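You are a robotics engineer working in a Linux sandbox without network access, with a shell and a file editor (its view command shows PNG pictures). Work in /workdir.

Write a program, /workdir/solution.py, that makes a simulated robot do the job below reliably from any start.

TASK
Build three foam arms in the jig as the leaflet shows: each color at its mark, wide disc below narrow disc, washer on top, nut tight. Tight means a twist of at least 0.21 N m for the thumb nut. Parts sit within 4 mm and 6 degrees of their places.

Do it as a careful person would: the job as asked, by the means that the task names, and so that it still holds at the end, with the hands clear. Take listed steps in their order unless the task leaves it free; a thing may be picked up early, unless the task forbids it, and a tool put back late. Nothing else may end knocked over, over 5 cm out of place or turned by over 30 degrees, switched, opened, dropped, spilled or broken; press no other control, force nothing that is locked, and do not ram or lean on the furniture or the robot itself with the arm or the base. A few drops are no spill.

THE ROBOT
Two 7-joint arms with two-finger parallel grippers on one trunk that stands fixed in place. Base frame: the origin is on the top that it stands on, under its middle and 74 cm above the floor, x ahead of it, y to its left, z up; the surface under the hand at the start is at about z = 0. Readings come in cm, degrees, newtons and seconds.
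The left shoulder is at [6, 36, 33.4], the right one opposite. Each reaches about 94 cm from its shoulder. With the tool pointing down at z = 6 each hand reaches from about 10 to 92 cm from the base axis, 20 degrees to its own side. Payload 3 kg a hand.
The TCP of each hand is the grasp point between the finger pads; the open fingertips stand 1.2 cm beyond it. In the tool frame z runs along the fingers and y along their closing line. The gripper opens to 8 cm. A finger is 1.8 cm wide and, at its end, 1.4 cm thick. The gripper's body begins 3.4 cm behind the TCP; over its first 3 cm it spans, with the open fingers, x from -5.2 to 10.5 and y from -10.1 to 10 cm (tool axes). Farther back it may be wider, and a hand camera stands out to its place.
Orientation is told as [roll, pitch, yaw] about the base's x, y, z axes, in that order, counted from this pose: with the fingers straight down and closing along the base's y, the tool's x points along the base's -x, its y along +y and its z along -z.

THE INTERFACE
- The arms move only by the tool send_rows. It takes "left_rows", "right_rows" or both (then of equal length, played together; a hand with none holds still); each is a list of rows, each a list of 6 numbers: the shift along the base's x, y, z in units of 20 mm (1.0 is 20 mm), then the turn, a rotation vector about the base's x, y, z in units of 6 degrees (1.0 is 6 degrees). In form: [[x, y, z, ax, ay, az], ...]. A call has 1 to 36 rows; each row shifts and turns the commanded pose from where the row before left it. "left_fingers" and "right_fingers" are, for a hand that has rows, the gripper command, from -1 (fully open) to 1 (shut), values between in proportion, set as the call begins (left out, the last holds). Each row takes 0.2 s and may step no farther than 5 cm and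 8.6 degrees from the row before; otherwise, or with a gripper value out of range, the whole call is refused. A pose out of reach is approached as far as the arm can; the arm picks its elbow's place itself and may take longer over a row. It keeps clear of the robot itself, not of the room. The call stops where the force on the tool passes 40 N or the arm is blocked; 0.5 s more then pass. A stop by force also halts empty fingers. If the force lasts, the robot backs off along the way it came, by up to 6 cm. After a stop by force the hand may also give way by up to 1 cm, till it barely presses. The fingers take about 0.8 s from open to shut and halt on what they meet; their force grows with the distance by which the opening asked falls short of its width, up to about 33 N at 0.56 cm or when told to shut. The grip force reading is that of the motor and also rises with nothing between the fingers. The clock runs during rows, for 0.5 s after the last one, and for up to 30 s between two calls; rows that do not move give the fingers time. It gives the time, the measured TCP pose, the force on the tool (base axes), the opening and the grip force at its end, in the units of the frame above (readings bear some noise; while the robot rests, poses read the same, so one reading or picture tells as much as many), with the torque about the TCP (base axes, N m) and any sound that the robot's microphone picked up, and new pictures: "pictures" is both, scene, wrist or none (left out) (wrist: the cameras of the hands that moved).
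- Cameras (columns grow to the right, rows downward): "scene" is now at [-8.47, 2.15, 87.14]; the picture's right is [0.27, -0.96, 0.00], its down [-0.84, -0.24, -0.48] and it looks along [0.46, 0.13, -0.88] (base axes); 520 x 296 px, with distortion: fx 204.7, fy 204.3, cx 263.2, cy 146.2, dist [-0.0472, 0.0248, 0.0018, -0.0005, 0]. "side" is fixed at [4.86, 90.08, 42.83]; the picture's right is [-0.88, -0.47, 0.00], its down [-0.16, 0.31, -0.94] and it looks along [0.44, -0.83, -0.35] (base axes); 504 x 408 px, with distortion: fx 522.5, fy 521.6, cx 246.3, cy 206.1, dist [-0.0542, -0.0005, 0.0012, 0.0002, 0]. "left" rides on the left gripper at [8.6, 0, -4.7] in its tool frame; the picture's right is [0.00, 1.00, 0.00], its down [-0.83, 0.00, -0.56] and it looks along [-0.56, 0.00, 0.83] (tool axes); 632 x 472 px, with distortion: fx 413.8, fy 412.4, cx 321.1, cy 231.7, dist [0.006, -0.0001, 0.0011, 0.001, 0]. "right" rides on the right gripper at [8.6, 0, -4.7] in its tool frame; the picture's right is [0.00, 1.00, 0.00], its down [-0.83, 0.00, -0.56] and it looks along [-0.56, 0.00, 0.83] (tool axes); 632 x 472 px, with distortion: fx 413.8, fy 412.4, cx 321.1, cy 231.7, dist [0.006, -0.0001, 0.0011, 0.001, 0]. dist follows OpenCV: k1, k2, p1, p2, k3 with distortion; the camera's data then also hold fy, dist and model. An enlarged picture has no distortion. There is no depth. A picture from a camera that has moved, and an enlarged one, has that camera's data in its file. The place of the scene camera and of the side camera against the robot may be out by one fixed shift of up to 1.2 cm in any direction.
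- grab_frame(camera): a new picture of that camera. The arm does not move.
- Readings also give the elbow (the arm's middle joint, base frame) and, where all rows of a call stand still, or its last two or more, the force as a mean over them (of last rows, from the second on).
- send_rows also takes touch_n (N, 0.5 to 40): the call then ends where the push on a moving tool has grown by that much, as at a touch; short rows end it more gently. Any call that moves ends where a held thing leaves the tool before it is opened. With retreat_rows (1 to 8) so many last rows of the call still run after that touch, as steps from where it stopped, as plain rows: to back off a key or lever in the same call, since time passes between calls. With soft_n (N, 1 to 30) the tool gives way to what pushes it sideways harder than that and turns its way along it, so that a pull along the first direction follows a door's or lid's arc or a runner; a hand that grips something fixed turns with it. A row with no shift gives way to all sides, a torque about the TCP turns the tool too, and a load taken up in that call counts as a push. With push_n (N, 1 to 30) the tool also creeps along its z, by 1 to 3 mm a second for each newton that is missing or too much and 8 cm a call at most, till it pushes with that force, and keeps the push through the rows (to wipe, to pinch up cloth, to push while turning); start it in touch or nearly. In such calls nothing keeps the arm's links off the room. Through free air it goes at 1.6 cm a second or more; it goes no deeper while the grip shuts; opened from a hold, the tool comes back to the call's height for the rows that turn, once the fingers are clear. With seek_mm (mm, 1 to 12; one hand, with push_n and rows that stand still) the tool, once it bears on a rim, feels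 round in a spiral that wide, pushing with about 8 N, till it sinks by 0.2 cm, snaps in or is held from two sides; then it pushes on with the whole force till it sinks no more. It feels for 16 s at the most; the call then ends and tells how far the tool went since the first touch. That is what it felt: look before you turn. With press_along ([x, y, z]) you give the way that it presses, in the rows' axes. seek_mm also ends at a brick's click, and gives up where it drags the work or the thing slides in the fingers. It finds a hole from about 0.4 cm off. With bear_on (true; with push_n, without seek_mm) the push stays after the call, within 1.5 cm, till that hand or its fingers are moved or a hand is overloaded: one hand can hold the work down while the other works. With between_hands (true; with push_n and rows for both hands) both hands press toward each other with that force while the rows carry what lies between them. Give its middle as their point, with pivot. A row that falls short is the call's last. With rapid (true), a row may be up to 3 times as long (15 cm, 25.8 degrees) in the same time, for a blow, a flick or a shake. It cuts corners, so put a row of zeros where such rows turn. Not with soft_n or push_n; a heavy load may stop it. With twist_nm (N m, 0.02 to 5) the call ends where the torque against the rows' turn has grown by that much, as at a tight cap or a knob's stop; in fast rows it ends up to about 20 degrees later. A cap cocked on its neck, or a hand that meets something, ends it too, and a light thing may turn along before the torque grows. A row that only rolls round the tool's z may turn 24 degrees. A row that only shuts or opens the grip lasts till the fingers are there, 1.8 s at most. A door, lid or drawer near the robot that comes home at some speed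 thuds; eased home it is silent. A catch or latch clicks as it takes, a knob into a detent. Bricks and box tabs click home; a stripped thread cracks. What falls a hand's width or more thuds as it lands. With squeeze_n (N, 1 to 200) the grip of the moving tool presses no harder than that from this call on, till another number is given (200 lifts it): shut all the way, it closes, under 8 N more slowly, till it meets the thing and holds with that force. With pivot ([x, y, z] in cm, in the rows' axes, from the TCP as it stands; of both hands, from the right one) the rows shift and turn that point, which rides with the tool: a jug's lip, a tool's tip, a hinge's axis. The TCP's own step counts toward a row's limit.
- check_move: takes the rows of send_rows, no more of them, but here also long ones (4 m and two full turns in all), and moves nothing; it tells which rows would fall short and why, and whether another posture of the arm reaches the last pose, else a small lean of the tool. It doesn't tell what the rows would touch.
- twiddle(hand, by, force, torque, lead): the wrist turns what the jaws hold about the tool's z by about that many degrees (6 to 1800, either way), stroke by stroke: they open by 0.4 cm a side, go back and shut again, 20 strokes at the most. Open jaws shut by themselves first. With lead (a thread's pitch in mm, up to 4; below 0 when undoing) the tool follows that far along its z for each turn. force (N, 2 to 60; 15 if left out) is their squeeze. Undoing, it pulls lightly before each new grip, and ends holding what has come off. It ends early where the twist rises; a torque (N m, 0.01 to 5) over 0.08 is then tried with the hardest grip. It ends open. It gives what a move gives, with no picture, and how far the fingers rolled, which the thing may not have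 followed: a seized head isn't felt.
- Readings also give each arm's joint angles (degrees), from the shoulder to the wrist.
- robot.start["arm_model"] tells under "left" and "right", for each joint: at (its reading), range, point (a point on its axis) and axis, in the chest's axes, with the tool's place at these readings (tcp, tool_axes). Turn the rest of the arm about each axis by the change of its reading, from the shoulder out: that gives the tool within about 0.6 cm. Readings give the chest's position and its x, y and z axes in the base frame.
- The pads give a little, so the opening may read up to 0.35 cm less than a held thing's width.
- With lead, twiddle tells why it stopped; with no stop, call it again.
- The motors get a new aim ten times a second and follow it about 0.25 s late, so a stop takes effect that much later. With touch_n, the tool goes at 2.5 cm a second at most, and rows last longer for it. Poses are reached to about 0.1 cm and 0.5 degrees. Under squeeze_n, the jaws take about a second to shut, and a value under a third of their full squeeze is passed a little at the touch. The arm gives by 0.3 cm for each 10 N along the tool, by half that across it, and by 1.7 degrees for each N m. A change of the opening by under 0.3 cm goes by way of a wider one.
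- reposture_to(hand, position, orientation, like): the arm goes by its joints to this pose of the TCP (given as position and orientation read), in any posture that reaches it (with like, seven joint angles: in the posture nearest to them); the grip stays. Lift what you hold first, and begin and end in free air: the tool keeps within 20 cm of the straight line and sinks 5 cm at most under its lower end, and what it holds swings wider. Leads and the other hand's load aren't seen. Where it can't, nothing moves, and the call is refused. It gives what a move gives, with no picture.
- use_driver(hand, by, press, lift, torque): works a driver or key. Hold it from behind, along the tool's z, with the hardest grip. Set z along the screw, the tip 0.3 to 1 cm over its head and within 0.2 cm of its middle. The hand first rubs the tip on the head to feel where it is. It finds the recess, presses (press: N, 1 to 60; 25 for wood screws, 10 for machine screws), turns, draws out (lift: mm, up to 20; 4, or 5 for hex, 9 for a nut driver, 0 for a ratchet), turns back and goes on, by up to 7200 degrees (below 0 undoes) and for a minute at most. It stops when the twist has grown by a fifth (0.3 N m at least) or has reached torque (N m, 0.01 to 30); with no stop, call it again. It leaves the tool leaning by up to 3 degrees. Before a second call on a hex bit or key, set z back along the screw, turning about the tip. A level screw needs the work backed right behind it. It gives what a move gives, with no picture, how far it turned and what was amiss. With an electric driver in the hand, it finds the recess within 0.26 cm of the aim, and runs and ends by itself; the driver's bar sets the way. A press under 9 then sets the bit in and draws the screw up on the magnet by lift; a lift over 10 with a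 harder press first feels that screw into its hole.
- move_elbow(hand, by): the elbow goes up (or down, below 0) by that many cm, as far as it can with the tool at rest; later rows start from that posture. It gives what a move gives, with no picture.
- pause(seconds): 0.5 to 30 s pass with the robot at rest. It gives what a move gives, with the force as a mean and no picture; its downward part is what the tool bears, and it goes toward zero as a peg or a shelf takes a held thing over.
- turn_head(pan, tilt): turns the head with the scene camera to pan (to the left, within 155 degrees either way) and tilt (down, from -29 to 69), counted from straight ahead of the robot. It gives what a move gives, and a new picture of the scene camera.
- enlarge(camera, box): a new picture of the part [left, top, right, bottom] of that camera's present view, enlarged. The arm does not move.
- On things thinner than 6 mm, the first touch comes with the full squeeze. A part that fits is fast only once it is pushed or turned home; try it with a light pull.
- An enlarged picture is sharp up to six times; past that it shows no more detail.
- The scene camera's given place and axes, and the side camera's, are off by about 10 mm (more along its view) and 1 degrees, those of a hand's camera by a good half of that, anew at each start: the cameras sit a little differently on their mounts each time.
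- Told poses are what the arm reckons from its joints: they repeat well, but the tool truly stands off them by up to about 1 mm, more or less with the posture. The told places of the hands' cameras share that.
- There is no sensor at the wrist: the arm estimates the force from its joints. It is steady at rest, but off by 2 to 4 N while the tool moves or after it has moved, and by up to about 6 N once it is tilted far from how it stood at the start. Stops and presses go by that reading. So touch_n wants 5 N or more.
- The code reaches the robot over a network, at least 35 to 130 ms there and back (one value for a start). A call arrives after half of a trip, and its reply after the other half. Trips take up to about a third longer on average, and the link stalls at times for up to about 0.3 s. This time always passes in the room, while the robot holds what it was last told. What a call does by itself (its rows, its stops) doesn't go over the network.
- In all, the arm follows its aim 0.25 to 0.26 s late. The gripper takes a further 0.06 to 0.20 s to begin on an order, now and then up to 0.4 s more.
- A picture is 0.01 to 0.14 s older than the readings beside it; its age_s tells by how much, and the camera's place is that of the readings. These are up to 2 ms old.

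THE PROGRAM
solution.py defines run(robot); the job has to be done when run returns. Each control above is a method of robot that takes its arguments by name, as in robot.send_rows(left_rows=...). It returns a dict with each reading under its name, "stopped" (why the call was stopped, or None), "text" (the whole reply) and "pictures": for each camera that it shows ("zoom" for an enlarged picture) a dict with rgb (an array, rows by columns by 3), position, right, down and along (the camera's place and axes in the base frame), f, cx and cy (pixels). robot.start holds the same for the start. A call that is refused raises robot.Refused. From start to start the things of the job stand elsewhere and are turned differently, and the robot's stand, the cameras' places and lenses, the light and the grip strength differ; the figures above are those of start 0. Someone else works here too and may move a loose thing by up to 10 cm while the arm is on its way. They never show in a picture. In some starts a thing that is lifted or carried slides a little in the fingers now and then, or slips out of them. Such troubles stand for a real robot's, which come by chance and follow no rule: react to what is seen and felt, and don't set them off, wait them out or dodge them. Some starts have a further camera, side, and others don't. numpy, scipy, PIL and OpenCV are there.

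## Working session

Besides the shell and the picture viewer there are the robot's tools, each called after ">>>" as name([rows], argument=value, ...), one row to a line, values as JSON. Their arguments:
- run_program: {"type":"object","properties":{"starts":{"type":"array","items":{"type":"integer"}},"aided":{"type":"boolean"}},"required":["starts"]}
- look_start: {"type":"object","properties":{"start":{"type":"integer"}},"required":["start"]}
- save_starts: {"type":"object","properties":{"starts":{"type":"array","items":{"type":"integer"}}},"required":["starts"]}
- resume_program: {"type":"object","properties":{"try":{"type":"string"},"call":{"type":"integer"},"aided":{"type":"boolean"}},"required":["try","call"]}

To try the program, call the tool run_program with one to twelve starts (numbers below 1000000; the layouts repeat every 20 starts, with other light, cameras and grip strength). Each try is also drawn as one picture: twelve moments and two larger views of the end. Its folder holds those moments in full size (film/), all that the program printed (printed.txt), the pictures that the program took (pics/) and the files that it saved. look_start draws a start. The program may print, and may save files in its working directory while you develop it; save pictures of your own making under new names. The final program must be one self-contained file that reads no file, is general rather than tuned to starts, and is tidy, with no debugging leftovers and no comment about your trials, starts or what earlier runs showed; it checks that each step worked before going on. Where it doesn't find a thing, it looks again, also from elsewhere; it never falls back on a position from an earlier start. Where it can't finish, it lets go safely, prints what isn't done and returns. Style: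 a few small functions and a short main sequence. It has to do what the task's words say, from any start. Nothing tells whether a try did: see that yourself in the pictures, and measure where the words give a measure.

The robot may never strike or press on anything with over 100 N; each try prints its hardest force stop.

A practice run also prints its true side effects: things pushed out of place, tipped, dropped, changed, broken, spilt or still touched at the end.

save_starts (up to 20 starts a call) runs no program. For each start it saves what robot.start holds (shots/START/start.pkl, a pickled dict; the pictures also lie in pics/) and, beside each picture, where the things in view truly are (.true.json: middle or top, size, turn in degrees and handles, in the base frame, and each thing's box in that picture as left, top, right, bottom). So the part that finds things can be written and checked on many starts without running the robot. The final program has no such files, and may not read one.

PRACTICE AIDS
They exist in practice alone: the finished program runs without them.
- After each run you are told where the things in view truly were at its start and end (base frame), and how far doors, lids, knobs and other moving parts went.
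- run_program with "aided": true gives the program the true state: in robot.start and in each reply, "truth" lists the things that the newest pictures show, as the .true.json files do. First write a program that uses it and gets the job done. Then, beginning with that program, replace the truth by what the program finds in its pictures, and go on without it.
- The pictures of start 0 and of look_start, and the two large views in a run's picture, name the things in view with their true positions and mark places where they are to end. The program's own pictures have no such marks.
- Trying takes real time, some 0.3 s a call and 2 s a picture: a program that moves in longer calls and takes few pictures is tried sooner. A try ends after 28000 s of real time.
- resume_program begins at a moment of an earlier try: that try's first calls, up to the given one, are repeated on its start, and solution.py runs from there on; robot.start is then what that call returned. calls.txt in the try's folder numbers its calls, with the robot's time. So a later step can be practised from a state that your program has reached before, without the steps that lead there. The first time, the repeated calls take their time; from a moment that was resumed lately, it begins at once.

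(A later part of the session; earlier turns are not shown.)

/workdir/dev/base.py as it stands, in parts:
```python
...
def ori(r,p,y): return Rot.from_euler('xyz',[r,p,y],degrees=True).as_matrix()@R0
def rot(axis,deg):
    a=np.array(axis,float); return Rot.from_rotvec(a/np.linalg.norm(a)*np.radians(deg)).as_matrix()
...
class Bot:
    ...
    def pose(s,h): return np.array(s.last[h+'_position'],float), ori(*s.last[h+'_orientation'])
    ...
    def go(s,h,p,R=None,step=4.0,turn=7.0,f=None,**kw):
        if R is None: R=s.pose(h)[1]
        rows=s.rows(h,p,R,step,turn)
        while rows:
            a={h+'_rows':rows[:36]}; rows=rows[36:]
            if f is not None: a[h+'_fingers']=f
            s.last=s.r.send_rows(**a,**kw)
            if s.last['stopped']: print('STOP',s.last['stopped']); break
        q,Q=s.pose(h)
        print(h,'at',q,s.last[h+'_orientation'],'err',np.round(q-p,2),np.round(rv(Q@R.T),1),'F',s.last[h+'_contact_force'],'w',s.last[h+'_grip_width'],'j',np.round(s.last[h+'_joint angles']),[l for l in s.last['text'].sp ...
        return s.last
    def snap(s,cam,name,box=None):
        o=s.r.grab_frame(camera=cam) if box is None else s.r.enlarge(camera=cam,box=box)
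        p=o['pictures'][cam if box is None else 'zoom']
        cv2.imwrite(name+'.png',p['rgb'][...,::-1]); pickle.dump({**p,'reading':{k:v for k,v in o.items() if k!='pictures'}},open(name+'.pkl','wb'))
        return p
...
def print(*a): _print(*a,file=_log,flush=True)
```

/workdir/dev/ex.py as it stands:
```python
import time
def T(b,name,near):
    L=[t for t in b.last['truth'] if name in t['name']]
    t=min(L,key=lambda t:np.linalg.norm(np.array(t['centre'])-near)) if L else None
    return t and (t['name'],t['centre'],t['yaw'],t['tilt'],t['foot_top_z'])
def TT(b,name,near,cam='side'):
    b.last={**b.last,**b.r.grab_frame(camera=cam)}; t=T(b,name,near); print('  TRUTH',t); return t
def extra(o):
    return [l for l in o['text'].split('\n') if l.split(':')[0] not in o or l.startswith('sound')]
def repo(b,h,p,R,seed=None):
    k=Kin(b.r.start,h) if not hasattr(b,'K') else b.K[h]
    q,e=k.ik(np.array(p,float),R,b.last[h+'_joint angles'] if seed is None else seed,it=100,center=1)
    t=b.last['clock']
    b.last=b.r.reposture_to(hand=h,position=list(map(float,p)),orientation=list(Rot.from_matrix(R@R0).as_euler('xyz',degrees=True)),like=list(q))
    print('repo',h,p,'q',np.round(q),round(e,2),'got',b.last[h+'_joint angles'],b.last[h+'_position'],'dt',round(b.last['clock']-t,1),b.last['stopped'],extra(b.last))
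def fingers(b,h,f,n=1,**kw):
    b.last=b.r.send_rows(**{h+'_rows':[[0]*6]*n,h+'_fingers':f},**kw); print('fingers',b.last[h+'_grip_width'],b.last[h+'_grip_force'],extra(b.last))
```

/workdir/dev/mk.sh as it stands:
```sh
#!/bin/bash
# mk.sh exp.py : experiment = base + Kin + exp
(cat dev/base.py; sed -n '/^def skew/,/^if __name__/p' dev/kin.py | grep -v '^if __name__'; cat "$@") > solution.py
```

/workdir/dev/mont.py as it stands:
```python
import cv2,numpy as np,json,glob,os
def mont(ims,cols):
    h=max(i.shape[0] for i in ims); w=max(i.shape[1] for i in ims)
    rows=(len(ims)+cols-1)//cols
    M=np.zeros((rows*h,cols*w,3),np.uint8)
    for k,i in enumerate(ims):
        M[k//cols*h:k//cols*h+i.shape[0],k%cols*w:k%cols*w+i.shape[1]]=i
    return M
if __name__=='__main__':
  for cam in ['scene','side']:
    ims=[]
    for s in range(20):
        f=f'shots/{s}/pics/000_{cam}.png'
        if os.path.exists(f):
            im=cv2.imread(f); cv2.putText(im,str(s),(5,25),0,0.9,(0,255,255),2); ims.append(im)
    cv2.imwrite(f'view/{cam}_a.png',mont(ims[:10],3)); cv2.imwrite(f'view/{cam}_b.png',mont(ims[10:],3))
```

```bash
cd /workdir; cut -c1-480 runs/007_start0/log.txt;  python3 -c "
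import sys; sys.path.insert(0,'dev')
from mont import *
ims=[cv2.imread(f'runs/007_start0/{n}.png') for n in ['side','scene']]
cv2.imwrite('view/a.png',mont(ims,2))"
```

```text
left at [39.95 45.04 48.02] [-0.1, -0.1, 0.1] err [-0.05  0.04  0.02] [-0.1 -0.1  0.1] F [0.7, 0.2, 1.0] w 8.0 j [ -8. -38.  -5. 132.  -3.  85. -12.] []
right at [ 39.96 -10.    31.91] [0.1, 0.1, 0.1] err [-0.04  0.   -0.09] [0.1 0.1 0.1] F [2.1, 0.1, -0.5] w 8.0 j [ 28. -20.   9. 142.   4.  58.  34.] []
repo right [32, 22, 20] q [ 54.  20.  12. 115.   0.  36. -26.] 0.0 got [52.6, 20.5, 13.2, 114.9, -0.6, 36.0, -25.0] [32.0, 22.01, 19.98] dt 2.4 None []
chk [24, 35.7, 3.6] right hand would fall short: row 2, 3 (row 2: the arm would meet the robot's body; short by 2.4 cm and 0.0 degrees; no clear posture reaches the last pose from here; it does with the tool turned by [0.0, 30.0, 5.0] degrees about the base axes) ['stopped', 'right hand would fall short', 'truth', 'pictures']
chk [24, 40.7, 3.6] right hand would fall short: row 2, 3 (row 2: the arm would meet the other arm; short by 3.0 cm and 0.0 degrees; no clear posture reaches the last pose from here; it does with the tool turned by [21.0, 21.0, 4.0] degrees about the base axes) ['stopped', 'right hand would fall short', 'truth', 'pictures']
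chk [24, 30.7, 3.6] right hand would fall short: row 2, 3 (row 2: the arm would meet the robot's body; short by 1.3 cm and 0.0 degrees; no clear posture reaches the last pose from here; it does with the tool turned by [0.0, 15.0, 3.0] degrees about the base axes) ['stopped', 'right hand would fall short', 'truth', 'pictures']
chk [24, 25.7, 3.6] every row is in reach ['stopped', 'every row is in reach', 'truth', 'pictures']
chk [19, 25.7, 3.6] right hand would fall short: row 2, 3 (row 2: the arm would meet the robot's body; short by 1.3 cm and 0.0 degrees; no clear posture reaches the last pose from here; it does with the tool turned by [0.0, 15.0, 3.0] degrees about the base axes) ['stopped', 'right hand would fall short', 'truth', 'pictures']
chk [26, 35.7, 3.6] right hand would fall short: row 2, 3 (row 2: the arm would meet the robot's body; short by 0.4 cm and 0.0 degrees; no clear posture reaches the last pose from here; it does with the tool turned by [0.0, 15.0, 3.0] degrees about the base axes) ['stopped', 'right hand would fall short', 'truth', 'pictures']
chk [30.5, 40.7, 3.6] every row is in reach ['stopped', 'every row is in reach', 'truth', 'pictures']
chk [37, 40.7, 3.6] right hand would fall short: row 1 (row 1: the arm is stretched; short by 0.7 cm and 0.0 degrees; another posture of the arm reaches the last pose) ['stopped', 'right hand would fall short', 'truth', 'pictures']
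right at [28.03 35.66  9.  ] [-0.1, -9.9, 90.0] err [ 0.03 -0.04  0.  ] [-0.1 -0.1 -0. ] F [0.0, -0.8, 0.6] w 8.0 j [ 64.  49.  10.  84.  -8.  38. -14.] []
right at [26.36 35.79  9.02] [0.2, -10.0, 90.0] err [2.36 0.09 0.02] [0.  0.2 0. ] F [0.6, -0.5, 0.0] w 8.0 j [ 65.  49.  10.  85.  -8.  37. -13.] []
right at [31.97 21.96 19.95] [0.0, -10.0, 89.9] err [-0.03 -0.04 -0.05] [ 0.  -0.  -0.1] F [1.0, 0.3, -0.6] w 8.0 j [ 51.  21.  15. 115.  -2.  36. -24.] []
repo right [40, -10, 32] q [ 26. -20.  11. 142.   4.  58.  34.] 0.0 got [27.0, -20.1, 9.9, 141.6, 4.0, 58.4, 34.3] [40.04, -10.03, 31.99] dt 2.2 None []
right at [ 39.93 -45.04  47.99] [0.2, 0.0, 0.1] err [-0.07 -0.04 -0.01] [0.2 0.  0.1] F [-0.3, 1.6, -0.8] w 8.0 j [ 10. -40. -18. 132. -11.  87.  -3.] []
repo left [33, 32, 14] q [  2.   6.  19. 147. 158. -32. -50.] 0.0 got [3.7, 6.1, 17.8, 147.4, 158.5, -31.9, -49.9] [33.01, 31.97, 13.99] dt 5.2 None []
chk [24, 35.7, 3.6] left hand would fall short: row 2, 3 (row 2: the arm would meet the robot's body; short by 2.3 cm and 0.0 degrees; no clear posture reaches the last pose from here; it does with the tool turned by [-21.0, 21.0, 4.0] degrees about the base axes) ['stopped', 'left hand would fall short', 'truth', 'pictures']
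chk [24, 40.7, 3.6] left hand would fall short: row 2, 3 (row 2: the arm would meet the robot's body; short by 1.9 cm and 0.0 degrees; no clear posture reaches the last pose from here; it does with the tool turned by [-21.0, 21.0, 4.0] degrees about the base axes) ['stopped', 'left hand would fall short', 'truth', 'pictures']
chk [24, 30.7, 3.6] left hand would fall short: row 2, 3 (row 2: the arm would meet the robot's body; short by 1.4 cm and 0.0 degrees; no clear posture reaches the last pose from here; it does with the tool turned by [0.0, 15.0, 3.0] degrees about the base axes) ['stopped', 'left hand would fall short', 'truth', 'pictures']
chk [24, 25.7, 3.6] every row is in reach ['stopped', 'every row is in reach', 'truth', 'pictures']
chk [19, 25.7, 3.6] left hand would fall short: row 2, 3 (row 2: the arm would meet the robot's body; short by 1.5 cm and 0.0 degrees; no clear posture reaches the last pose from here; it does with the tool turned by [0.0, 15.0, 3.0] degrees about the base axes) ['stopped', 'left hand would fall short', 'truth', 'pictures']
chk [26, 35.7, 3.6] left hand would fall short: row 3 (row 3: the arm would meet the robot's body; short by 5.1 cm and 0.0 degrees; no clear posture reaches the last pose from here; it does with the tool turned by [-11.0, 10.0, 2.0] degrees about the base axes) ['stopped', 'left hand would fall short', 'truth', 'pictures']
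chk [30.5, 40.7, 3.6] every row is in reach ['stopped', 'every row is in reach', 'truth', 'pictures']
chk [37, 40.7, 3.6] every row is in reach ['stopped', 'every row is in reach', 'truth', 'pictures']
```

View /workdir/view/a.png

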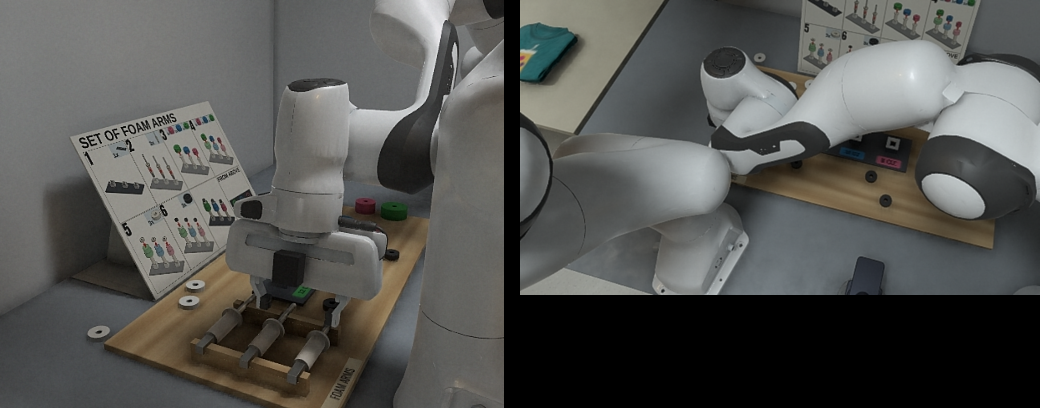

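```bash
cd /workdir
cat > dev/e4.py <<'E'
def run(robot):
    b=Bot(robot); h='right'
    b.go('left',[40,45,48],ori(0,0,0))
    b.go(h,[40,-10,32],ori(0,0,0))
    for k,(x,y,th) in enumerate([(37,19,0),(30.5,10,0),(24,1,25)]):
        R1=rot([1,0,0],10)@ori(0,0,90)
        Rg=rot([0,1,0],th)@R1
        g=np.array([x,35.7,3.6])-Rg[:,2]*0.4
        repo(b,h,[x+5,28,28],Rg,[67,40,10,88,0,36,-10])
        b.go(h,g-Rg[:,2]*7,Rg,f=0.2)
        b.go(h,g,Rg,step=2,touch_n=8)
        fingers(b,h,1)
        b.snap('side',f's{k}')
        b.go(h,g+[0,0,1.5],Rg,step=1)
        b.go(h,g+[0,0,1.5]-Rg[:,2]*6,Rg,step=2)
        b.go(h,[x+5,28,28],Rg)
        M=rot([0,0,1],180)@rot([1,0,0],-90)
        Ri=M@Rg; off=M@(g-[x,35,3.6])
        repo(b,h,[36,y-2,28],Ri,[10,40,30,130,125,50,0])
        b.go(h,off+[36,y,13.2],Ri)
        b.go(h,off+[36,y,13.2],Ri)
        TT(b,'spindle',[36,y,10])
        b.go(h,off+[36,y,9.5],Ri,step=0.5,touch_n=10,**({'soft_n':2} if k==1 else {}))
        TT(b,'spindle',[36,y,10])
        if k==2:
            b.last=robot.send_rows(right_rows=[[0]*6]*3,push_n=10,seek_mm=4,press_along=[0,0,-1]); print(extra(b.last),b.last['right_position'])
            TT(b,'spindle',[36,y,10])
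        fingers(b,h,0)
        p,_=b.pose(h)
        b.go(h,p-Ri[:,2]*5,Ri)
        b.go(h,[36,y-5,28],Ri)
        TT(b,'spindle',[36,y,10])
    repo(b,h,[40,-10,32],ori(0,0,0),[20,0,0,140,0,60,20])
    b.snap('side','endside')
E
dev/mk.sh dev/ex.py dev/e4.py
```

```text
(no output)
```

>>> run_program(starts=[0], aided=true)

```text
start 0: the program ran to its end; ended at 102 s after 60 calls; force stops 0; side effects: none; picture: runs/008_start0/film.png
truly, at the start (base frame, cm): arm spindle middle [24.0, 35.0, 3.6], turned 89.0 degrees; wide green foam disc middle [27.2, -22.8, 2.5], turned 94.0 degrees; narrow green foam disc middle [44.0, -12.2, 2.5], turned 88.0 degrees; thick washer middle [55.0, 42.7, 0.4], turned -134.0 degrees; arm spindle middle [30.5, 35.0, 3.6], turned 89.0 degrees; wide blue foam disc middle [35.0, -9.5, 2.5], turned -90.0 degrees; narrow blue foam disc middle [49.1, -26.7, 1.9], turned -4.0 degrees; thick washer middle [46.9, 30.7, 1.6], turned 31.0 degrees; arm spindle middle [37.0, 35.0, 3.6], turned 89.0 degrees; wide pink foam disc middle [34.0, -23.4, 2.5], turned 92.0 degrees; narrow pink foam disc middle [28.7, -8.6, 2.5], turned -164.0 degrees; thick washer middle [49.0, 25.7, 1.6], turned 178.0 degrees; thumb nut middle [26.2, 22.2, 1.9], turned -73.0 degrees; thumb nut middle [27.3, 4.2, 1.9], turned -32.0 degrees; thumb nut middle [22.4, -0.3, 1.9], turned -176.0 degrees; foam arm leaflet middle [63.0, 10.0, 13.3], turned -90.0 degrees
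truly, at the end (base frame, cm): arm spindle middle [25.8, -7.2, 2.8], turned 107.0 degrees; wide green foam disc middle [27.2, -22.8, 2.5], turned 93.0 degrees; narrow green foam disc middle [44.0, -12.2, 2.5], turned 88.0 degrees; thick washer middle [55.0, 42.7, 0.4], turned -134.0 degrees; arm spindle middle [37.0, 3.4, 5.1], turned -2.0 degrees; wide blue foam disc middle [35.0, -9.5, 2.5], turned -90.0 degrees; narrow blue foam disc middle [49.1, -26.7, 1.9], turned -4.0 degrees; thick washer middle [46.9, 30.7, 1.6], turned 31.0 degrees; arm spindle middle [28.6, 13.5, 2.9], turned 0.0 degrees; wide pink foam disc middle [34.0, -23.4, 2.5], turned 92.0 degrees; narrow pink foam disc middle [27.3, -11.6, 2.5], turned -168.0 degrees; thick washer middle [49.0, 25.7, 1.6], turned 178.0 degrees; thumb nut middle [26.2, 22.2, 1.9], turned -73.0 degrees; thumb nut middle [27.3, 4.2, 1.9], turned -32.0 degrees; thumb nut middle [22.4, -0.3, 1.9], turned -176.0 degrees; arm jig middle [35.0, 10.0, 2.8], turned -90.0 degrees
```

```bash
cd /workdir; sed 's/right at //; s/err \[.*\] F/F/' runs/008_start0/log.txt | cut -c1-260; tail -3 runs/008_start0/calls.txt
```

```text
left at [39.94 45.08 48.03] [-0.1, -0.2, 0.1] F [0.9, 0.1, 1.2] w 8.0 j [ -8. -38.  -5. 132.  -3.  85. -12.] []
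[40.08 -9.92 31.97] [0.2, 0.1, 0.0] F [0.9, -1.0, -0.6] w 8.0 j [ 28. -20.  10. 142.   4.  58.  34.] []
repo right [42, 28, 28] q [ 51.  32.  11.  84.  -1.  56. -30.] 0.0 got [50.5, 31.8, 11.6, 84.0, -1.2, 56.1, -29.5] [42.05, 28.05, 28.0] dt 3.3 None []
[36.96 34.4  10.94] [-0.1, -10.1, 90.0] F [-0.3, 0.0, 1.6] w 3.18 j [ 58.  51.  10.  78.  -6.  43. -22.] []
[36.97 35.51  3.94] [-0.1, -10.1, 90.0] F [0.1, -1.0, 0.1] w 3.18 j [ 59.  61.  10.  71.  -6.  40. -22.] []
fingers 2.06 33.0 []
[37.03 35.64  5.47] [-0.2, -9.6, 90.1] F [0.0, -0.8, -1.9] w 2.06 j [ 59.  60.  10.  70.  -6.  42. -22.] []
[36.98 34.65 11.35] [0.1, -9.8, 89.9] F [0.5, 0.0, -1.8] w 2.06 j [ 58.  51.  11.  76.  -6.  44. -22.] []
[41.97 27.97 28.02] [0.4, -10.2, 89.9] F [0.3, -0.2, -1.3] w 2.06 j [ 48.  32.  14.  84.  -2.  56. -29.] []
repo right [36, 17, 28] q [  6.  10.  47. 133. 129.  46.  25.] 0.0 got [8.3, 10.0, 45.4, 133.2, 128.3, 46.1, 25.3] [36.03, 16.98, 28.03] dt 5.7 None []
[36.02 18.64 12.47] [0.5, 80.2, -89.6] F [1.1, -0.6, -0.9] w 2.06 j [ 16.  37.  37. 125. 131.  49.   2.] []
[35.98 18.61 12.6 ] [0.7, 80.2, -89.4] F [1.3, -1.3, -1.1] w 2.06 j [ 16.  37.  37. 125. 131.  49.   2.] []
  TRUTH ('arm spindle', [36.1, 19.0, 13.3], 90.0, 1, [5.2, 21.3])
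STOP stopped in row 4 (right hand): the force on the tool changed by as much as was asked; the commanded pose now lies on the row's line, as far along as the tool got
[36.   18.58 11.53] [-2.1, 79.9, -92.2] F [0.8, -1.2, 1.4] w 2.06 j [ 16.  39.  36. 125. 130.  49.   2.] []
  TRUTH ('arm spindle', [36.1, 19.0, 12.1], 90.0, 0, [4.1, 20.2])
fingers 3.96 0.1 []
[35.9  13.65 12.4 ] [1.3, 79.5, -88.9] F [0.0, -0.2, 0.7] w 3.97 j [ 11.  33.  36. 133. 128.  53.   3.] []
[36.06 13.96 28.02] [-0.7, 80.0, -90.5] F [1.1, -1.0, -1.3] w 3.97 j [  6.   5.  45. 138. 127.  51.  28.] []
  TRUTH ('arm spindle', [28.8, 13.5, 3.1], 93.0, 90, [1.4, 4.7])
repo right [35.5, 28, 28] q [ 55.  26.  11.  94.  -1.  52. -25.] 0.0 got [51.9, 26.0, 14.7, 93.8, -2.6, 51.8, -24.1] [35.5, 28.03, 27.97] dt 4.0 None []
[30.54 34.38 10.91] [-0.1, -10.0, 90.2] F [0.6, -0.8, 0.2] w 3.17 j [ 61.  46.  11.  86.  -7.  39. -17.] []
[30.44 35.68  4.  ] [0.0, -10.1, 89.7] F [1.3, -1.5, 1.2] w 3.17 j [ 63.  56.  10.  80.  -8.  35. -16.] []
fingers 2.06 32.8 []
[30.54 35.57  5.48] [0.0, -10.0, 90.2] F [1.4, -1.0, -2.3] w 2.06 j [ 62.  54.  10.  80.  -8.  36. -16.] []
[30.5  34.53 11.45] [0.0, -10.0, 89.6] F [1.2, -0.7, -1.8] w 2.06 j [ 61.  46.  11.  86.  -7.  39. -16.] []
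[35.48 27.97 27.95] [0.3, -9.8, 90.1] F [0.6, -0.4, -1.3] w 2.06 j [ 52.  26.  15.  94.  -3.  52. -24.] []
repo right [36, 8, 28] q [  1.  -4.  43. 147. 124.  59.  31.] 0.0 got [0.5, -4.3, 43.5, 147.5, 123.8, 59.5, 31.2] [36.03, 7.99, 28.06] dt 5.2 None []
[35.97  9.6  12.44] [-0.2, 79.9, -90.1] F [1.5, -1.8, 1.5] w 2.05 j [  5.  30.  37. 138. 124.  56.   4.] []
[35.95  9.58 12.68] [-0.4, 79.9, -90.2] F [2.0, -0.8, -0.8] w 2.05 j [  5.  29.  37. 139. 124.  56.   4.] []
  TRUTH ('arm spindle', [36.0, 10.2, 13.5], 90.0, 1, [5.4, 21.5])
STOP stopped in row 4 (right hand): the force on the tool changed by as much as was asked; the commanded pose now lies on the row's line, as far along as the tool got
[36.07  9.65 11.63] [-0.4, 79.9, -90.2] F [1.6, -2.1, 2.7] w 2.05 j [  6.  32.  36. 138. 124.  56.   3.] []
  TRUTH ('arm spindle', [36.1, 10.3, 12.4], 90.0, 1, [4.4, 20.5])
fingers 4.06 0.1 []
[36.07  4.74 12.58] [-0.2, 79.9, -90.1] F [1.2, -1.3, -0.2] w 4.06 j [  0.  26.  36. 144. 120.  60.   5.] []
[35.98  4.92 27.94] [-0.5, 80.0, -90.5] F [2.3, -2.0, -1.9] w 4.06 j [ -1.  -8.  42. 152. 121.  64.  33.] []
  TRUTH ('arm spindle', [36.0, 2.8, 5.9], 90.0, 82, [3.2, 8.5])
repo right [29, 28, 28] q [ 45.  29.  23.  91.  18.  64. -30.] 0.0 got [42.9, 29.1, 25.5, 91.1, 16.7, 64.1, -29.6] [29.04, 27.98, 27.94] dt 3.4 None []
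[27.03 34.41 10.29] [25.1, -8.9, 85.8] F [-0.2, -0.9, -0.2] w 3.25 j [ 53.  52.  21.  79.  13.  52. -30.] []
[24.14 35.65  3.92] [25.3, -9.3, 85.7] F [3.1, -1.7, 0.6] w 3.25 j [ 56.  59.  21.  77.  12.  46. -30.] []
fingers 2.06 32.7 []
[24.22 35.64  5.47] [25.3, -9.3, 85.7] F [0.4, 0.8, -2.0] w 2.06 j [ 55.  58.  22.  78.  12.  47. -29.] []
[26.62 34.57 10.84] [25.2, -8.8, 85.7] F [0.9, -0.9, -2.4] w 2.06 j [ 52.  52.  22.  80.  12.  52. -29.] []
[29.09 28.   27.91] [25.5, -9.0, 85.9] F [1.2, -1.2, -2.4] w 2.06 j [ 43.  29.  26.  91.  16.  64. -30.] []
repo right [36, -1, 28] q [ 16. -21.  29. 163. 151.  52.  26.] 0.0 got [16.8, -21.0, 28.7, 162.9, 150.5, 51.0, 26.2] [36.05, -1.0, 28.04] dt 5.2 None []
[35.88  0.57 12.52] [0.2, 80.2, -114.8] F [-0.3, -0.8, 2.8] w 2.06 j [ 13.  17.  27. 157. 154.  70.  -4.] []
[35.82  0.68 12.6 ] [-0.2, 80.1, -115.2] F [0.3, 0.2, -0.6] w 2.06 j [ 13.  17.  27. 157. 154.  70.  -4.] []
  TRUTH ('arm spindle', [36.0, 1.1, 13.4], 91.0, 0, [5.4, 21.4])
STOP stopped in row 2 (right hand): the force on the tool changed by as much as was asked; the commanded pose now lies on the row's line, as far along as the tool got
[35.8   0.66 12.54] [0.0, 80.1, -115.0] F [0.0, -1.2, 3.4] w 2.06 j [ 13.  17.  27. 157. 154.  70.  -4.] []
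  TRUTH ('arm spindle', [36.0, 1.1, 13.3], 91.0, 0, [5.3, 21.3])
[] [35.58, 0.83, 11.64]
  TRUTH ('arm spindle', [35.8, 1.3, 12.4], 91.0, 0, [4.4, 20.4])
fingers 3.96 0.1 []
[33.44 -3.66 12.51] [0.0, 80.0, -115.0] F [1.9, -0.4, 0.2] w 3.96 j [ 10.  13.  26. 165. 151.  74.  -4.] []
[36.06 -3.94 28.  ] [-0.8, 80.2, -115.8] F [0.2, 0.0, -0.1] w 3.96 j [ 15. -25.  27. 167. 147.  54.  29.] []
  TRUTH ('arm spindle', [37.0, 3.4, 5.1], -2.0, 94, [2.2, 7.9])
repo right [40, -10, 32] q [ 26. -20.  11. 142.   4.  58.  34.] 0.0 got [25.4, -20.2, 11.3, 141.6, 4.6, 58.3, 33.7] [40.07, -10.06, 31.97] dt 4.3 None []
58 97.9 s grab_frame
59 102.1 s reposture_to
60 102.2 s grab_frame
```

```bash
cd /workdir; sed -n 8,16p runs/008_start0/calls.txt
python3 - <<'E'
import re
s=open('dev/ex.py').read()
s=s.replace("""    return [l for l in o['text'].split('\\n') if l.split(':')[0] not in o or l.startswith('sound')]""","""    return [l for l in o['text'].split('\\n') if not l.startswith(('left_','right_','clock','chest','head pan')) and 'joints allow' not in l]""")
open('dev/ex.py','w').write(s)
s=open('dev/base.py').read()
s=s.replace("if l.split(':')[0] not in s.last and 'joints allow' not in l","if not l.startswith(('left_','right_','clock','chest','head pan','stopped')) and 'joints allow' not in l")
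open('dev/base.py','w').write(s)
E
cat > dev/e6.py <<'E'
def run(robot):
    b=Bot(robot); h='right'
    p0,Ri=b.pose(h); Ri=rot([0,0,1],180)@rot([1,0,0],-80)@ori(0,0,90)
    p0=np.array([35.9,18.6,12.2])
    def st(tag,t0):
        print('  >>',tag,b.last['right_position'],b.last['right_contact_force'],b.last['right_moment'],extra(b.last),T(b,'spindle',[36,19,10]),'robot t',b.last['clock'],'real',round(time.time()-t0,1))
    b.last={**b.last,**robot.grab_frame(camera='side')}
    for mode,off in [('touch',(0,0)),('push',(0.12,0)),('push',(0,0.15)),('seek',(0.2,-0.2)),('soft',(-0.12,0.1))]:
        b.go(h,p0+[*off,0],Ri,step=1); b.go(h,p0+[*off,0],Ri)
        t0=time.time(); st('start',t0)
        if mode=='touch': b.go(h,p0+[*off,-2.2],Ri,step=0.3,touch_n=18)
        if mode=='push':
            b.go(h,p0+[*off,-0.55],Ri,step=0.3)
            b.last=robot.send_rows(right_rows=[[0]*6]*6,push_n=14,press_along=[0,0,-1])
        if mode=='soft':
            b.go(h,p0+[*off,-2.2],Ri,step=0.15,soft_n=2,touch_n=20)
        if mode=='seek':
            b.go(h,p0+[*off,-0.4],Ri,step=0.3)
            b.last=robot.send_rows(right_rows=[[0]*6]*3,push_n=12,seek_mm=5,press_along=[0,0,-1])
        st(mode,t0)
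        p,Q=b.pose(h); b.go(h,[p[0],p[1],12.2],Q,step=0.5,touch_n=15)
E
dev/mk.sh dev/ex.py dev/e6.py
```

```text
8 14.6 s send_rows
9 16.0 s send_rows
10 17.7 s send_rows
11 23.4 s reposture_to
12 24.8 s send_rows
13 25.6 s send_rows
14 25.7 s grab_frame
15 27.2 s send_rows
16 27.3 s grab_frame
```

>>> resume_program(try="runs/008_start0", call=13, aided=true)

```text
start 0: the program ran to its end; ended at 58 s after 24 calls; force stops 0; side effects: arms pipe2 is still touched; picture: runs/009_start0/film.png
truly, at the start (base frame, cm): arm spindle middle [24.0, 35.0, 3.6], turned 89.0 degrees; wide green foam disc middle [27.2, -22.8, 2.5], turned 94.0 degrees; narrow green foam disc middle [44.0, -12.2, 2.5], turned 88.0 degrees; thick washer middle [55.0, 42.7, 0.4], turned -134.0 degrees; arm spindle middle [30.5, 35.0, 3.6], turned 89.0 degrees; wide blue foam disc middle [35.0, -9.5, 2.5], turned -90.0 degrees; narrow blue foam disc middle [49.1, -26.7, 1.9], turned -4.0 degrees; thick washer middle [46.9, 30.7, 1.6], turned 31.0 degrees; arm spindle middle [37.0, 35.0, 3.6], turned 89.0 degrees; wide pink foam disc middle [34.0, -23.4, 2.5], turned 92.0 degrees; narrow pink foam disc middle [28.7, -8.6, 2.5], turned -164.0 degrees; thick washer middle [49.0, 25.7, 1.6], turned 178.0 degrees; thumb nut middle [26.2, 22.2, 1.9], turned -73.0 degrees; thumb nut middle [27.3, 4.2, 1.9], turned -32.0 degrees; thumb nut middle [22.4, -0.3, 1.9], turned -176.0 degrees; foam arm leaflet middle [63.0, 10.0, 13.3], turned -90.0 degrees
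truly, at the end (base frame, cm): arm spindle middle [24.0, 35.0, 3.6], turned 89.0 degrees; wide green foam disc middle [27.2, -22.8, 2.5], turned 94.0 degrees; narrow green foam disc middle [44.0, -12.2, 2.5], turned 88.0 degrees; thick washer middle [55.0, 42.7, 0.4], turned -134.0 degrees; arm spindle middle [30.5, 35.0, 3.6], turned 89.0 degrees; wide blue foam disc middle [35.0, -9.5, 2.5], turned -90.0 degrees; narrow blue foam disc middle [49.1, -26.7, 1.9], turned -4.0 degrees; thick washer middle [46.9, 30.7, 1.6], turned 31.0 degrees; arm spindle middle [35.9, 19.2, 12.9], turned 89.0 degrees; wide pink foam disc middle [34.0, -23.4, 2.5], turned 92.0 degrees; narrow pink foam disc middle [28.7, -8.6, 2.5], turned -164.0 degrees; thick washer middle [49.0, 25.7, 1.6], turned 178.0 degrees; thumb nut middle [26.2, 22.2, 1.9], turned -73.0 degrees; thumb nut middle [27.3, 4.2, 1.9], turned -32.0 degrees; thumb nut middle [22.4, -0.3, 1.9], turned -176.0 degrees; arm jig middle [35.0, 10.0, 2.8], turned -90.0 degrees
```

```bash
cd /workdir; d=$(ls -d runs/*/ | tail -1); echo $d; grep -E ">>|STOP" $d/log.txt | cut -c1-460
```

```text
runs/009_start0/
  >> start [35.85, 18.63, 12.18] [1.0, -0.4, 0.2] [-0.32, -0.51, -0.25] [] ('arm spindle', [35.9, 19.1, 12.8], 90.0, 1, [4.8, 20.9]) robot t 27.4 real 0.0
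STOP stopped in row 6 (right hand): the force on the tool changed by as much as was asked; the commanded pose now lies on the row's line, as far along as the tool got
  >> touch [35.98, 18.65, 11.53] [0.6, -2.1, 2.2] [-0.31, -0.54, -0.13] ["stopped in row 6 (right hand): the force on the tool changed by as much as was asked; the commanded pose now lies on the row's line, as far along as the tool got"] ('arm spindle', [36.0, 19.1, 12.2], 90.0, 0, [4.2, 20.2]) robot t 29.3 real 3.4
  >> start [36.08, 18.57, 12.24] [1.2, -1.8, -1.4] [-0.01, -0.58, -0.21] [] ('arm spindle', [36.1, 19.0, 12.9], 90.0, 0, [4.9, 20.9]) robot t 32.0 real 0.0
  >> push [35.96, 18.6, 10.25] [0.3, 1.2, 1.0] [-0.27, -0.52, -0.21] [] ('arm spindle', [36.0, 19.0, 10.9], 90.0, 0, [2.9, 18.9]) robot t 34.8 real 6.7
  >> start [35.89, 18.74, 12.21] [0.9, -0.5, 0.0] [-0.44, -0.59, -0.2] [] ('arm spindle', [36.0, 19.2, 12.9], 90.0, 0, [4.8, 20.9]) robot t 37.9 real 0.0
  >> push [35.88, 18.69, 10.32] [2.7, -2.7, 2.5] [-0.59, -0.67, -0.2] [] ('arm spindle', [36.0, 19.1, 11.0], 90.0, 1, [2.9, 19.0]) robot t 40.8 real 7.0
  >> start [36.11, 18.37, 12.28] [1.5, -0.9, -0.2] [-0.27, -0.58, -0.17] [] ('arm spindle', [36.2, 18.8, 12.9], 90.0, 1, [4.9, 21.0]) robot t 43.9 real 0.0
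  >> seek [36.01, 18.6, 9.35] [1.3, -1.5, 2.4] [-0.28, -0.63, -0.12] ['the right tool went since the first touch: [0.0, 0.05, -2.17]', 'stopped in row 3 (right hand): it sank and bears again, or is held from two sides; the commanded pose is now the measured one'] ('arm spindle', [36.1, 19.0, 10.0], 90.0, 1, [2.0, 18.1]) robot t 49.1 real 12.7
  >> start [35.79, 18.72, 12.3] [2.2, -1.8, 0.2] [-0.2, -0.5, -0.11] [] ('arm spindle', [35.9, 19.2, 13.0], 90.0, 1, [4.9, 21.0]) robot t 52.6 real 0.0
  >> soft [35.83, 18.77, 9.97] [2.5, -2.1, 0.2] [-0.22, -0.69, -0.09] [] ('arm spindle', [35.9, 19.2, 10.6], 89.0, 2, [2.5, 18.7]) robot t 56.4 real 8.4
```

```bash
cd /workdir
cat > dev/e7.py <<'E'
def seek(b,h,f=12,mm=5,n=3):
    b.last=b.r.send_rows(**{h+'_rows':[[0]*6]*n},push_n=f,seek_mm=mm,press_along=[0,0,-1]); print('seek',b.last[h+'_position'],b.last[h+'_contact_force'],[e[:110] for e in extra(b.last)],b.last['clock'])
def find(b,name,near):
    return min([t for t in b.r.start['truth'] if name in t['name']],key=lambda t:np.linalg.norm(np.array(t['centre'])-near))
def put(b,h,name,near,y,dz,H,seat,f):
    t=find(b,name,near); c=np.array(t['centre']); R=ori(0,0,0); g=c+[0,0,dz]
    b.go(h,[c[0],c[1],22],R,f=f,step=4.9); b.go(h,g+[0,0,3],R,step=4.9); b.go(h,g,R,step=1.5); fingers(b,h,1)
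    b.snap(h,'g_'+name.replace(' ','_'))
    b.go(h,[c[0],c[1],24],R,step=4.9); b.go(h,[36,y,24],R,step=4.9)
    b.snap(h,'h_'+name.replace(' ','_'))
    b.go(h,[36,y,18.3+H/2+dz],R,step=3); b.go(h,[36,y,18.3+H/2+dz],R)
    print('  T',T(b,name,[36,y,19]),T(b,'spindle',[36,y,10]),b.last['clock'])
    if seat is None: return
    b.go(h,[36,y,max(15.0,seat+H/2+dz+0.1)],R,step=0.4,touch_n=8)
    print('  T',T(b,name,[36,y,19]))
    if b.last['stopped']: seek(b,h,6,4)
    fingers(b,h,f); b.go(h,[36,y,24],R,step=4.9)
    print('  T',T(b,name,[36,y,15]),T(b,'spindle',[36,y,10]),b.last['clock'])
def run(robot):
    b=Bot(robot); h='right'; t0=time.time()
    b.go('left',[40,45,48],ori(0,0,0),step=4.9)
    x,y=37,19
    Rg=rot([1,0,0],10)@ori(0,0,90)
    g=np.array([x,35.7,3.6])-Rg[:,2]*0.4
    b.go(h,[45,-10,34],ori(0,0,0),step=4.9)
    repo(b,h,[x+5,28,28],Rg,[67,40,10,88,0,36,-10])
    b.go(h,g-Rg[:,2]*4,Rg,f=0.2); b.go(h,g,Rg,step=2); fingers(b,h,1)
    b.go(h,g+[0,0,2],Rg,step=1); b.go(h,[x+5,28,28],Rg)
    M=rot([0,0,1],180)@rot([1,0,0],-90); y=10
    Ri=M@Rg; off=M@(g-[x,35,3.6])
    repo(b,h,[36,y-2,28],Ri,[10,40,30,130,125,50,0])
    b.go(h,off+[36,y,12.9],Ri); b.go(h,off+[36,y,12.7],Ri)
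    seek(b,h); fingers(b,h,0)
    p,_=b.pose(h); b.go(h,p-Ri[:,2]*5,Ri); b.go(h,[36,y-5,28],Ri)
    repo(b,h,[38,-5,28],ori(0,0,0),[20,0,0,140,0,60,20])
    print('real',time.time()-t0,b.last['clock'])
    put(b,h,'wide blue',[0,0,0],y,1.0,2.5,10.9,-0.7)
    put(b,h,'narrow green',[0,0,0],y,1.0,2.5,13.4,-0.7)
    b.go(h,[40,-35,35],ori(0,0,0),step=4.9)
    b.go('left',[42,30,30],ori(0,0,0),step=4.9)
    put(b,'left','washer',[46,31,0],y,1.0,0.8,15.9,-0.2)
    b.go('left',[40,45,48],ori(0,0,0),step=4.9)
    put(b,h,'nut',[27,4,0],y,0.8,1.4,None,-0.1)
    print('real',time.time()-t0,b.last['clock'])
E
dev/mk.sh dev/ex.py dev/e7.py
```

```text
(no output)
```

>>> run_program(starts=[0,20], aided=true)

```text
start 0: the program ran to its end; ended at 115 s after 68 calls; force stops 0; side effects: arms nut1 is still touched; picture: runs/010_start0/film.png
truly, at the start (base frame, cm): arm spindle middle [24.0, 35.0, 3.6], turned 89.0 degrees; wide green foam disc middle [27.2, -22.8, 2.5], turned 94.0 degrees; narrow green foam disc middle [44.0, -12.2, 2.5], turned 88.0 degrees; thick washer middle [55.0, 42.7, 0.4], turned -134.0 degrees; arm spindle middle [30.5, 35.0, 3.6], turned 89.0 degrees; wide blue foam disc middle [35.0, -9.5, 2.5], turned -90.0 degrees; narrow blue foam disc middle [49.1, -26.7, 1.9], turned -4.0 degrees; thick washer middle [46.9, 30.7, 1.6], turned 31.0 degrees; arm spindle middle [37.0, 35.0, 3.6], turned 89.0 degrees; wide pink foam disc middle [34.0, -23.4, 2.5], turned 92.0 degrees; narrow pink foam disc middle [28.7, -8.6, 2.5], turned -164.0 degrees; thick washer middle [49.0, 25.7, 1.6], turned 178.0 degrees; thumb nut middle [26.2, 22.2, 1.9], turned -73.0 degrees; thumb nut middle [27.3, 4.2, 1.9], turned -32.0 degrees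; thumb nut middle [22.4, -0.3, 1.9], turned -176.0 degrees; foam arm leaflet middle [63.0, 10.0, 13.3], turned -90.0 degrees
truly, at the end (base frame, cm): arm spindle middle [24.0, 34.9, 3.6], turned 86.0 degrees; wide green foam disc middle [27.2, -22.8, 2.5], turned 93.0 degrees; narrow green foam disc middle [36.1, 9.9, 14.7], turned 88.0 degrees; thick washer middle [55.0, 42.7, 0.4], turned -134.0 degrees; arm spindle middle [30.5, 34.9, 3.6], turned 86.0 degrees; wide blue foam disc middle [36.0, 9.8, 12.2], turned -90.0 degrees; narrow blue foam disc middle [49.1, -26.8, 1.9], turned -4.0 degrees; thick washer middle [36.0, 10.0, 16.3], turned 37.0 degrees; arm spindle middle [36.0, 9.9, 10.0], turned 90.0 degrees; wide pink foam disc middle [34.0, -23.4, 2.5], turned 92.0 degrees; narrow pink foam disc middle [28.7, -8.6, 2.5], turned -164.0 degrees; thick washer middle [49.0, 25.7, 1.6], turned 178.0 degrees; thumb nut middle [26.2, 22.2, 1.9], turned -73.0 degrees; thumb nut middle [36.1, 10.0, 19.1], turned -33.0 degrees; thumb nut middle [22.4, -0.3, 1.9], turned -176.0 degrees; arm jig middle [35.0, 9.9, 2.8], turned -90.0 degrees

start 20: the program ran to its end; ended at 104 s after 68 calls; force stops 0; side effects: none; picture: runs/010_start20/film.png
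truly, at the start (base frame, cm): arm spindle middle [24.0, 35.0, 3.6], turned 89.0 degrees; wide green foam disc middle [27.2, -22.8, 2.5], turned 94.0 degrees; narrow green foam disc middle [44.0, -12.2, 2.5], turned 88.0 degrees; thick washer middle [55.0, 42.7, 0.4], turned -134.0 degrees; arm spindle middle [30.5, 35.0, 3.6], turned 89.0 degrees; wide blue foam disc middle [35.0, -9.5, 2.5], turned -90.0 degrees; narrow blue foam disc middle [49.1, -26.7, 1.9], turned -4.0 degrees; thick washer middle [46.9, 30.7, 1.6], turned 31.0 degrees; arm spindle middle [37.0, 35.0, 3.6], turned 89.0 degrees; wide pink foam disc middle [34.0, -23.4, 2.5], turned 92.0 degrees; narrow pink foam disc middle [28.7, -8.6, 2.5], turned -164.0 degrees; thick washer middle [49.0, 25.7, 1.6], turned 178.0 degrees; thumb nut middle [26.2, 22.2, 1.9], turned -73.0 degrees; thumb nut middle [27.3, 4.2, 1.9], turned -32.0 degrees; thumb nut middle [22.4, -0.3, 1.9], turned -176.0 degrees; foam arm leaflet middle [63.0, 10.0, 13.3], turned -90.0 degrees
truly, at the end (base frame, cm): arm spindle middle [24.0, 35.0, 3.6], turned 89.0 degrees; wide green foam disc middle [27.2, -22.8, 2.5], turned 94.0 degrees; narrow green foam disc middle [36.0, 10.0, 14.7], turned 69.0 degrees; thick washer middle [55.0, 42.7, 0.4], turned -134.0 degrees; arm spindle middle [30.5, 35.0, 3.6], turned 89.0 degrees; wide blue foam disc middle [36.0, 10.1, 12.2], turned -90.0 degrees; narrow blue foam disc middle [49.1, -26.7, 1.9], turned -4.0 degrees; thick washer middle [36.0, 10.0, 16.3], turned 31.0 degrees; arm spindle middle [36.0, 10.0, 10.0], turned 90.0 degrees; wide pink foam disc middle [34.0, -23.4, 2.5], turned 92.0 degrees; narrow pink foam disc middle [28.7, -8.6, 2.5], turned -164.0 degrees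; thick washer middle [49.0, 25.7, 1.6], turned 178.0 degrees; thumb nut middle [26.2, 22.2, 1.9], turned -73.0 degrees; thumb nut middle [27.2, -3.7, 1.9], turned -38.0 degrees; thumb nut middle [22.4, -0.3, 1.9], turned -176.0 degrees; arm jig middle [35.0, 10.0, 2.8], turned -90.0 degrees
```

```bash
cd /workdir; ls -ld --time-style=full-iso runs/01*/log.txt runs/01*/solution.py; for d in $(ls -d runs/*/ | tail -2); do echo $d; grep -E "^  T|STOP|seek|real|fingers" $d/log.txt | cut -c1-260; tail -1 $d/calls.txt; done
```

```text
-rw-r--r-- 1 agent agent 9212 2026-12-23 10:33:56.784009517 +0000 runs/010_start0/log.txt
-rw-r--r-- 1 agent agent 7060 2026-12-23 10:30:19.702570381 +0000 runs/010_start0/solution.py
-rw-r--r-- 1 agent agent 9326 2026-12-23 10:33:13.452944222 +0000 runs/010_start20/log.txt
-rw-r--r-- 1 agent agent 7060 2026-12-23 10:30:20.147798555 +0000 runs/010_start20/solution.py
runs/010_start0/
fingers 2.06 32.9 []
seek [35.98, 9.17, 9.13] [-2.1, 11.0, 6.0] ['the right tool went since the first touch: [0.01, -0.42, -0.08]'] 40.0
fingers 3.97 0.0 []
real 113.88051676750183 47.9
fingers 5.14 33.2 []
  T ('wide blue foam disc', [36.0, 10.0, 19.6], -90.0, 0, [18.4, 20.9]) ('arm spindle', [36.0, 9.9, 10.0], 90.0, 0, [2.0, 18.0]) 58.7
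  T ('wide blue foam disc', [36.0, 10.0, 14.0], -90.0, 0, [12.7, 15.2])
fingers 6.83 0.1 []
  T ('wide blue foam disc', [36.0, 9.9, 12.2], -90.0, 0, [10.9, 13.4]) ('arm spindle', [36.0, 9.9, 10.0], 90.0, 0, [2.0, 18.0]) 64.2
fingers 4.72 32.5 []
  T ('narrow green foam disc', [36.1, 10.1, 19.6], 88.0, 0, [18.4, 20.9]) ('arm spindle', [36.0, 9.9, 10.0], 90.0, 0, [2.0, 18.0]) 77.0
  T ('narrow green foam disc', [36.1, 10.0, 14.8], 88.0, 0, [13.5, 16.1])
fingers 6.82 0.1 []
  T ('narrow green foam disc', [36.1, 9.9, 14.7], 88.0, 0, [13.4, 15.9]) ('arm spindle', [36.0, 9.9, 10.0], 90.0, 0, [2.0, 18.0]) 82.3
fingers 3.0 33.0 []
  T ('thick washer', [36.0, 10.0, 18.7], 38.0, 0, [18.3, 19.1]) ('arm spindle', [36.0, 9.9, 10.0], 90.0, 0, [2.0, 18.0]) 97.1
  T ('thick washer', [36.0, 10.0, 16.3], 38.0, 0, [15.9, 16.7])
fingers 4.76 0.0 []
  T ('thick washer', [36.0, 10.0, 16.3], 37.0, 0, [15.9, 16.7]) ('arm spindle', [36.0, 9.9, 10.0], 90.0, 0, [2.0, 18.0]) 101.2
fingers 2.71 33.6 []
  T ('thumb nut', [36.1, 10.0, 19.1], -33.0, 0, [18.4, 19.8]) ('arm spindle', [36.0, 9.9, 10.0], 90.0, 0, [2.0, 18.0]) 115.0
real 215.99336791038513 115.0
68 115.0 s send_rows
runs/010_start20/
fingers 2.07 40.2 []
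seek [35.95, 9.92, 9.35] [0.3, -3.4, 1.8] ['the right tool went since the first touch: [-0.07, 0.26, 0.01]', 'stopped in row 3 (right hand): it sank and bears again, or is held from two sides; the commanded pose is now t'] 30.1
fingers 3.96 0.0 []
real 73.9897871017456 37.2
fingers 5.11 39.8 []
  T ('wide blue foam disc', [36.0, 10.0, 19.4], -90.0, 0, [18.1, 20.7]) ('arm spindle', [36.0, 10.0, 10.0], 90.0, 0, [2.0, 18.0]) 47.6
  T ('wide blue foam disc', [36.0, 9.9, 13.8], -90.0, 0, [12.5, 15.1])
fingers 6.81 0.1 []
  T ('wide blue foam disc', [36.0, 10.0, 12.2], -90.0, 0, [10.9, 13.4]) ('arm spindle', [36.0, 10.0, 10.0], 90.0, 0, [2.0, 18.0]) 53.1
fingers 4.74 39.6 []
  T ('narrow green foam disc', [36.2, 9.9, 19.5], 69.0, 0, [18.3, 20.8]) ('arm spindle', [36.0, 10.0, 10.0], 90.0, 0, [2.0, 18.0]) 66.1
  T ('narrow green foam disc', [36.1, 10.0, 14.7], 69.0, 0, [13.4, 16.0])
fingers 6.77 0.2 []
  T ('narrow green foam disc', [36.0, 10.0, 14.7], 69.0, 0, [13.4, 15.9]) ('arm spindle', [36.0, 10.0, 10.0], 90.0, 0, [2.0, 18.0]) 71.4
fingers 3.03 39.5 []
  T ('thick washer', [36.0, 10.0, 18.8], 31.0, 0, [18.4, 19.2]) ('arm spindle', [36.0, 10.0, 10.0], 90.0, 0, [2.0, 18.0]) 87.0
  T ('thick washer', [36.0, 10.0, 16.5], 31.0, 0, [16.1, 16.9])
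fingers 4.81 0.1 []
  T ('thick washer', [36.0, 10.0, 16.3], 31.0, 0, [15.9, 16.7]) ('arm spindle', [36.0, 10.0, 10.0], 90.0, 0, [2.0, 18.0]) 90.8
fingers 0.0 27.8 []
  T ('thumb nut', [26.2, 22.2, 1.9], -73.0, 0, [1.2, 2.6]) ('arm spindle', [36.0, 10.0, 10.0], 90.0, 0, [2.0, 18.0]) 104.3
real 172.44058299064636 104.3
68 104.3 s send_rows
```

```bash
cd /workdir
cat > dev/e8.py <<'E'
def run(robot):
    b=Bot(robot); h='right'; R=ori(0,0,0)
    def st(tag):
        print('>>',tag,b.last['right_position'],b.last['right_orientation'],b.last['right_contact_force'],b.last['right_moment'],b.last['right_grip_width'],'j7',b.last['right_joint angles'][6],extra(b.last),T(b,'nut',[36,10,19]),'t',b.last['clock'])
    b.last={**b.last,**robot.grab_frame(camera='side')}
    b.go(h,[35.95,9.95,19.7],R); st('start')
    b.last=robot.send_rows(right_rows=[[0]*6]*4,push_n=5); st('push')
    b.last=robot.send_rows(right_rows=[[0,0,0,0,0,-3.9]]*4,push_n=5); st('turn')
    for i in range(4):
        b.last=robot.twiddle(hand=h,by=[360,1800,1800,1800][i],force=15,torque=0.3,lead=1.25); st('twiddle')
        if i==0: b.snap(h,'tw')
    b.go(h,[36,10,25],R); b.snap(h,'done')
E
dev/mk.sh dev/ex.py dev/e8.py
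```

```text
(no output)
```

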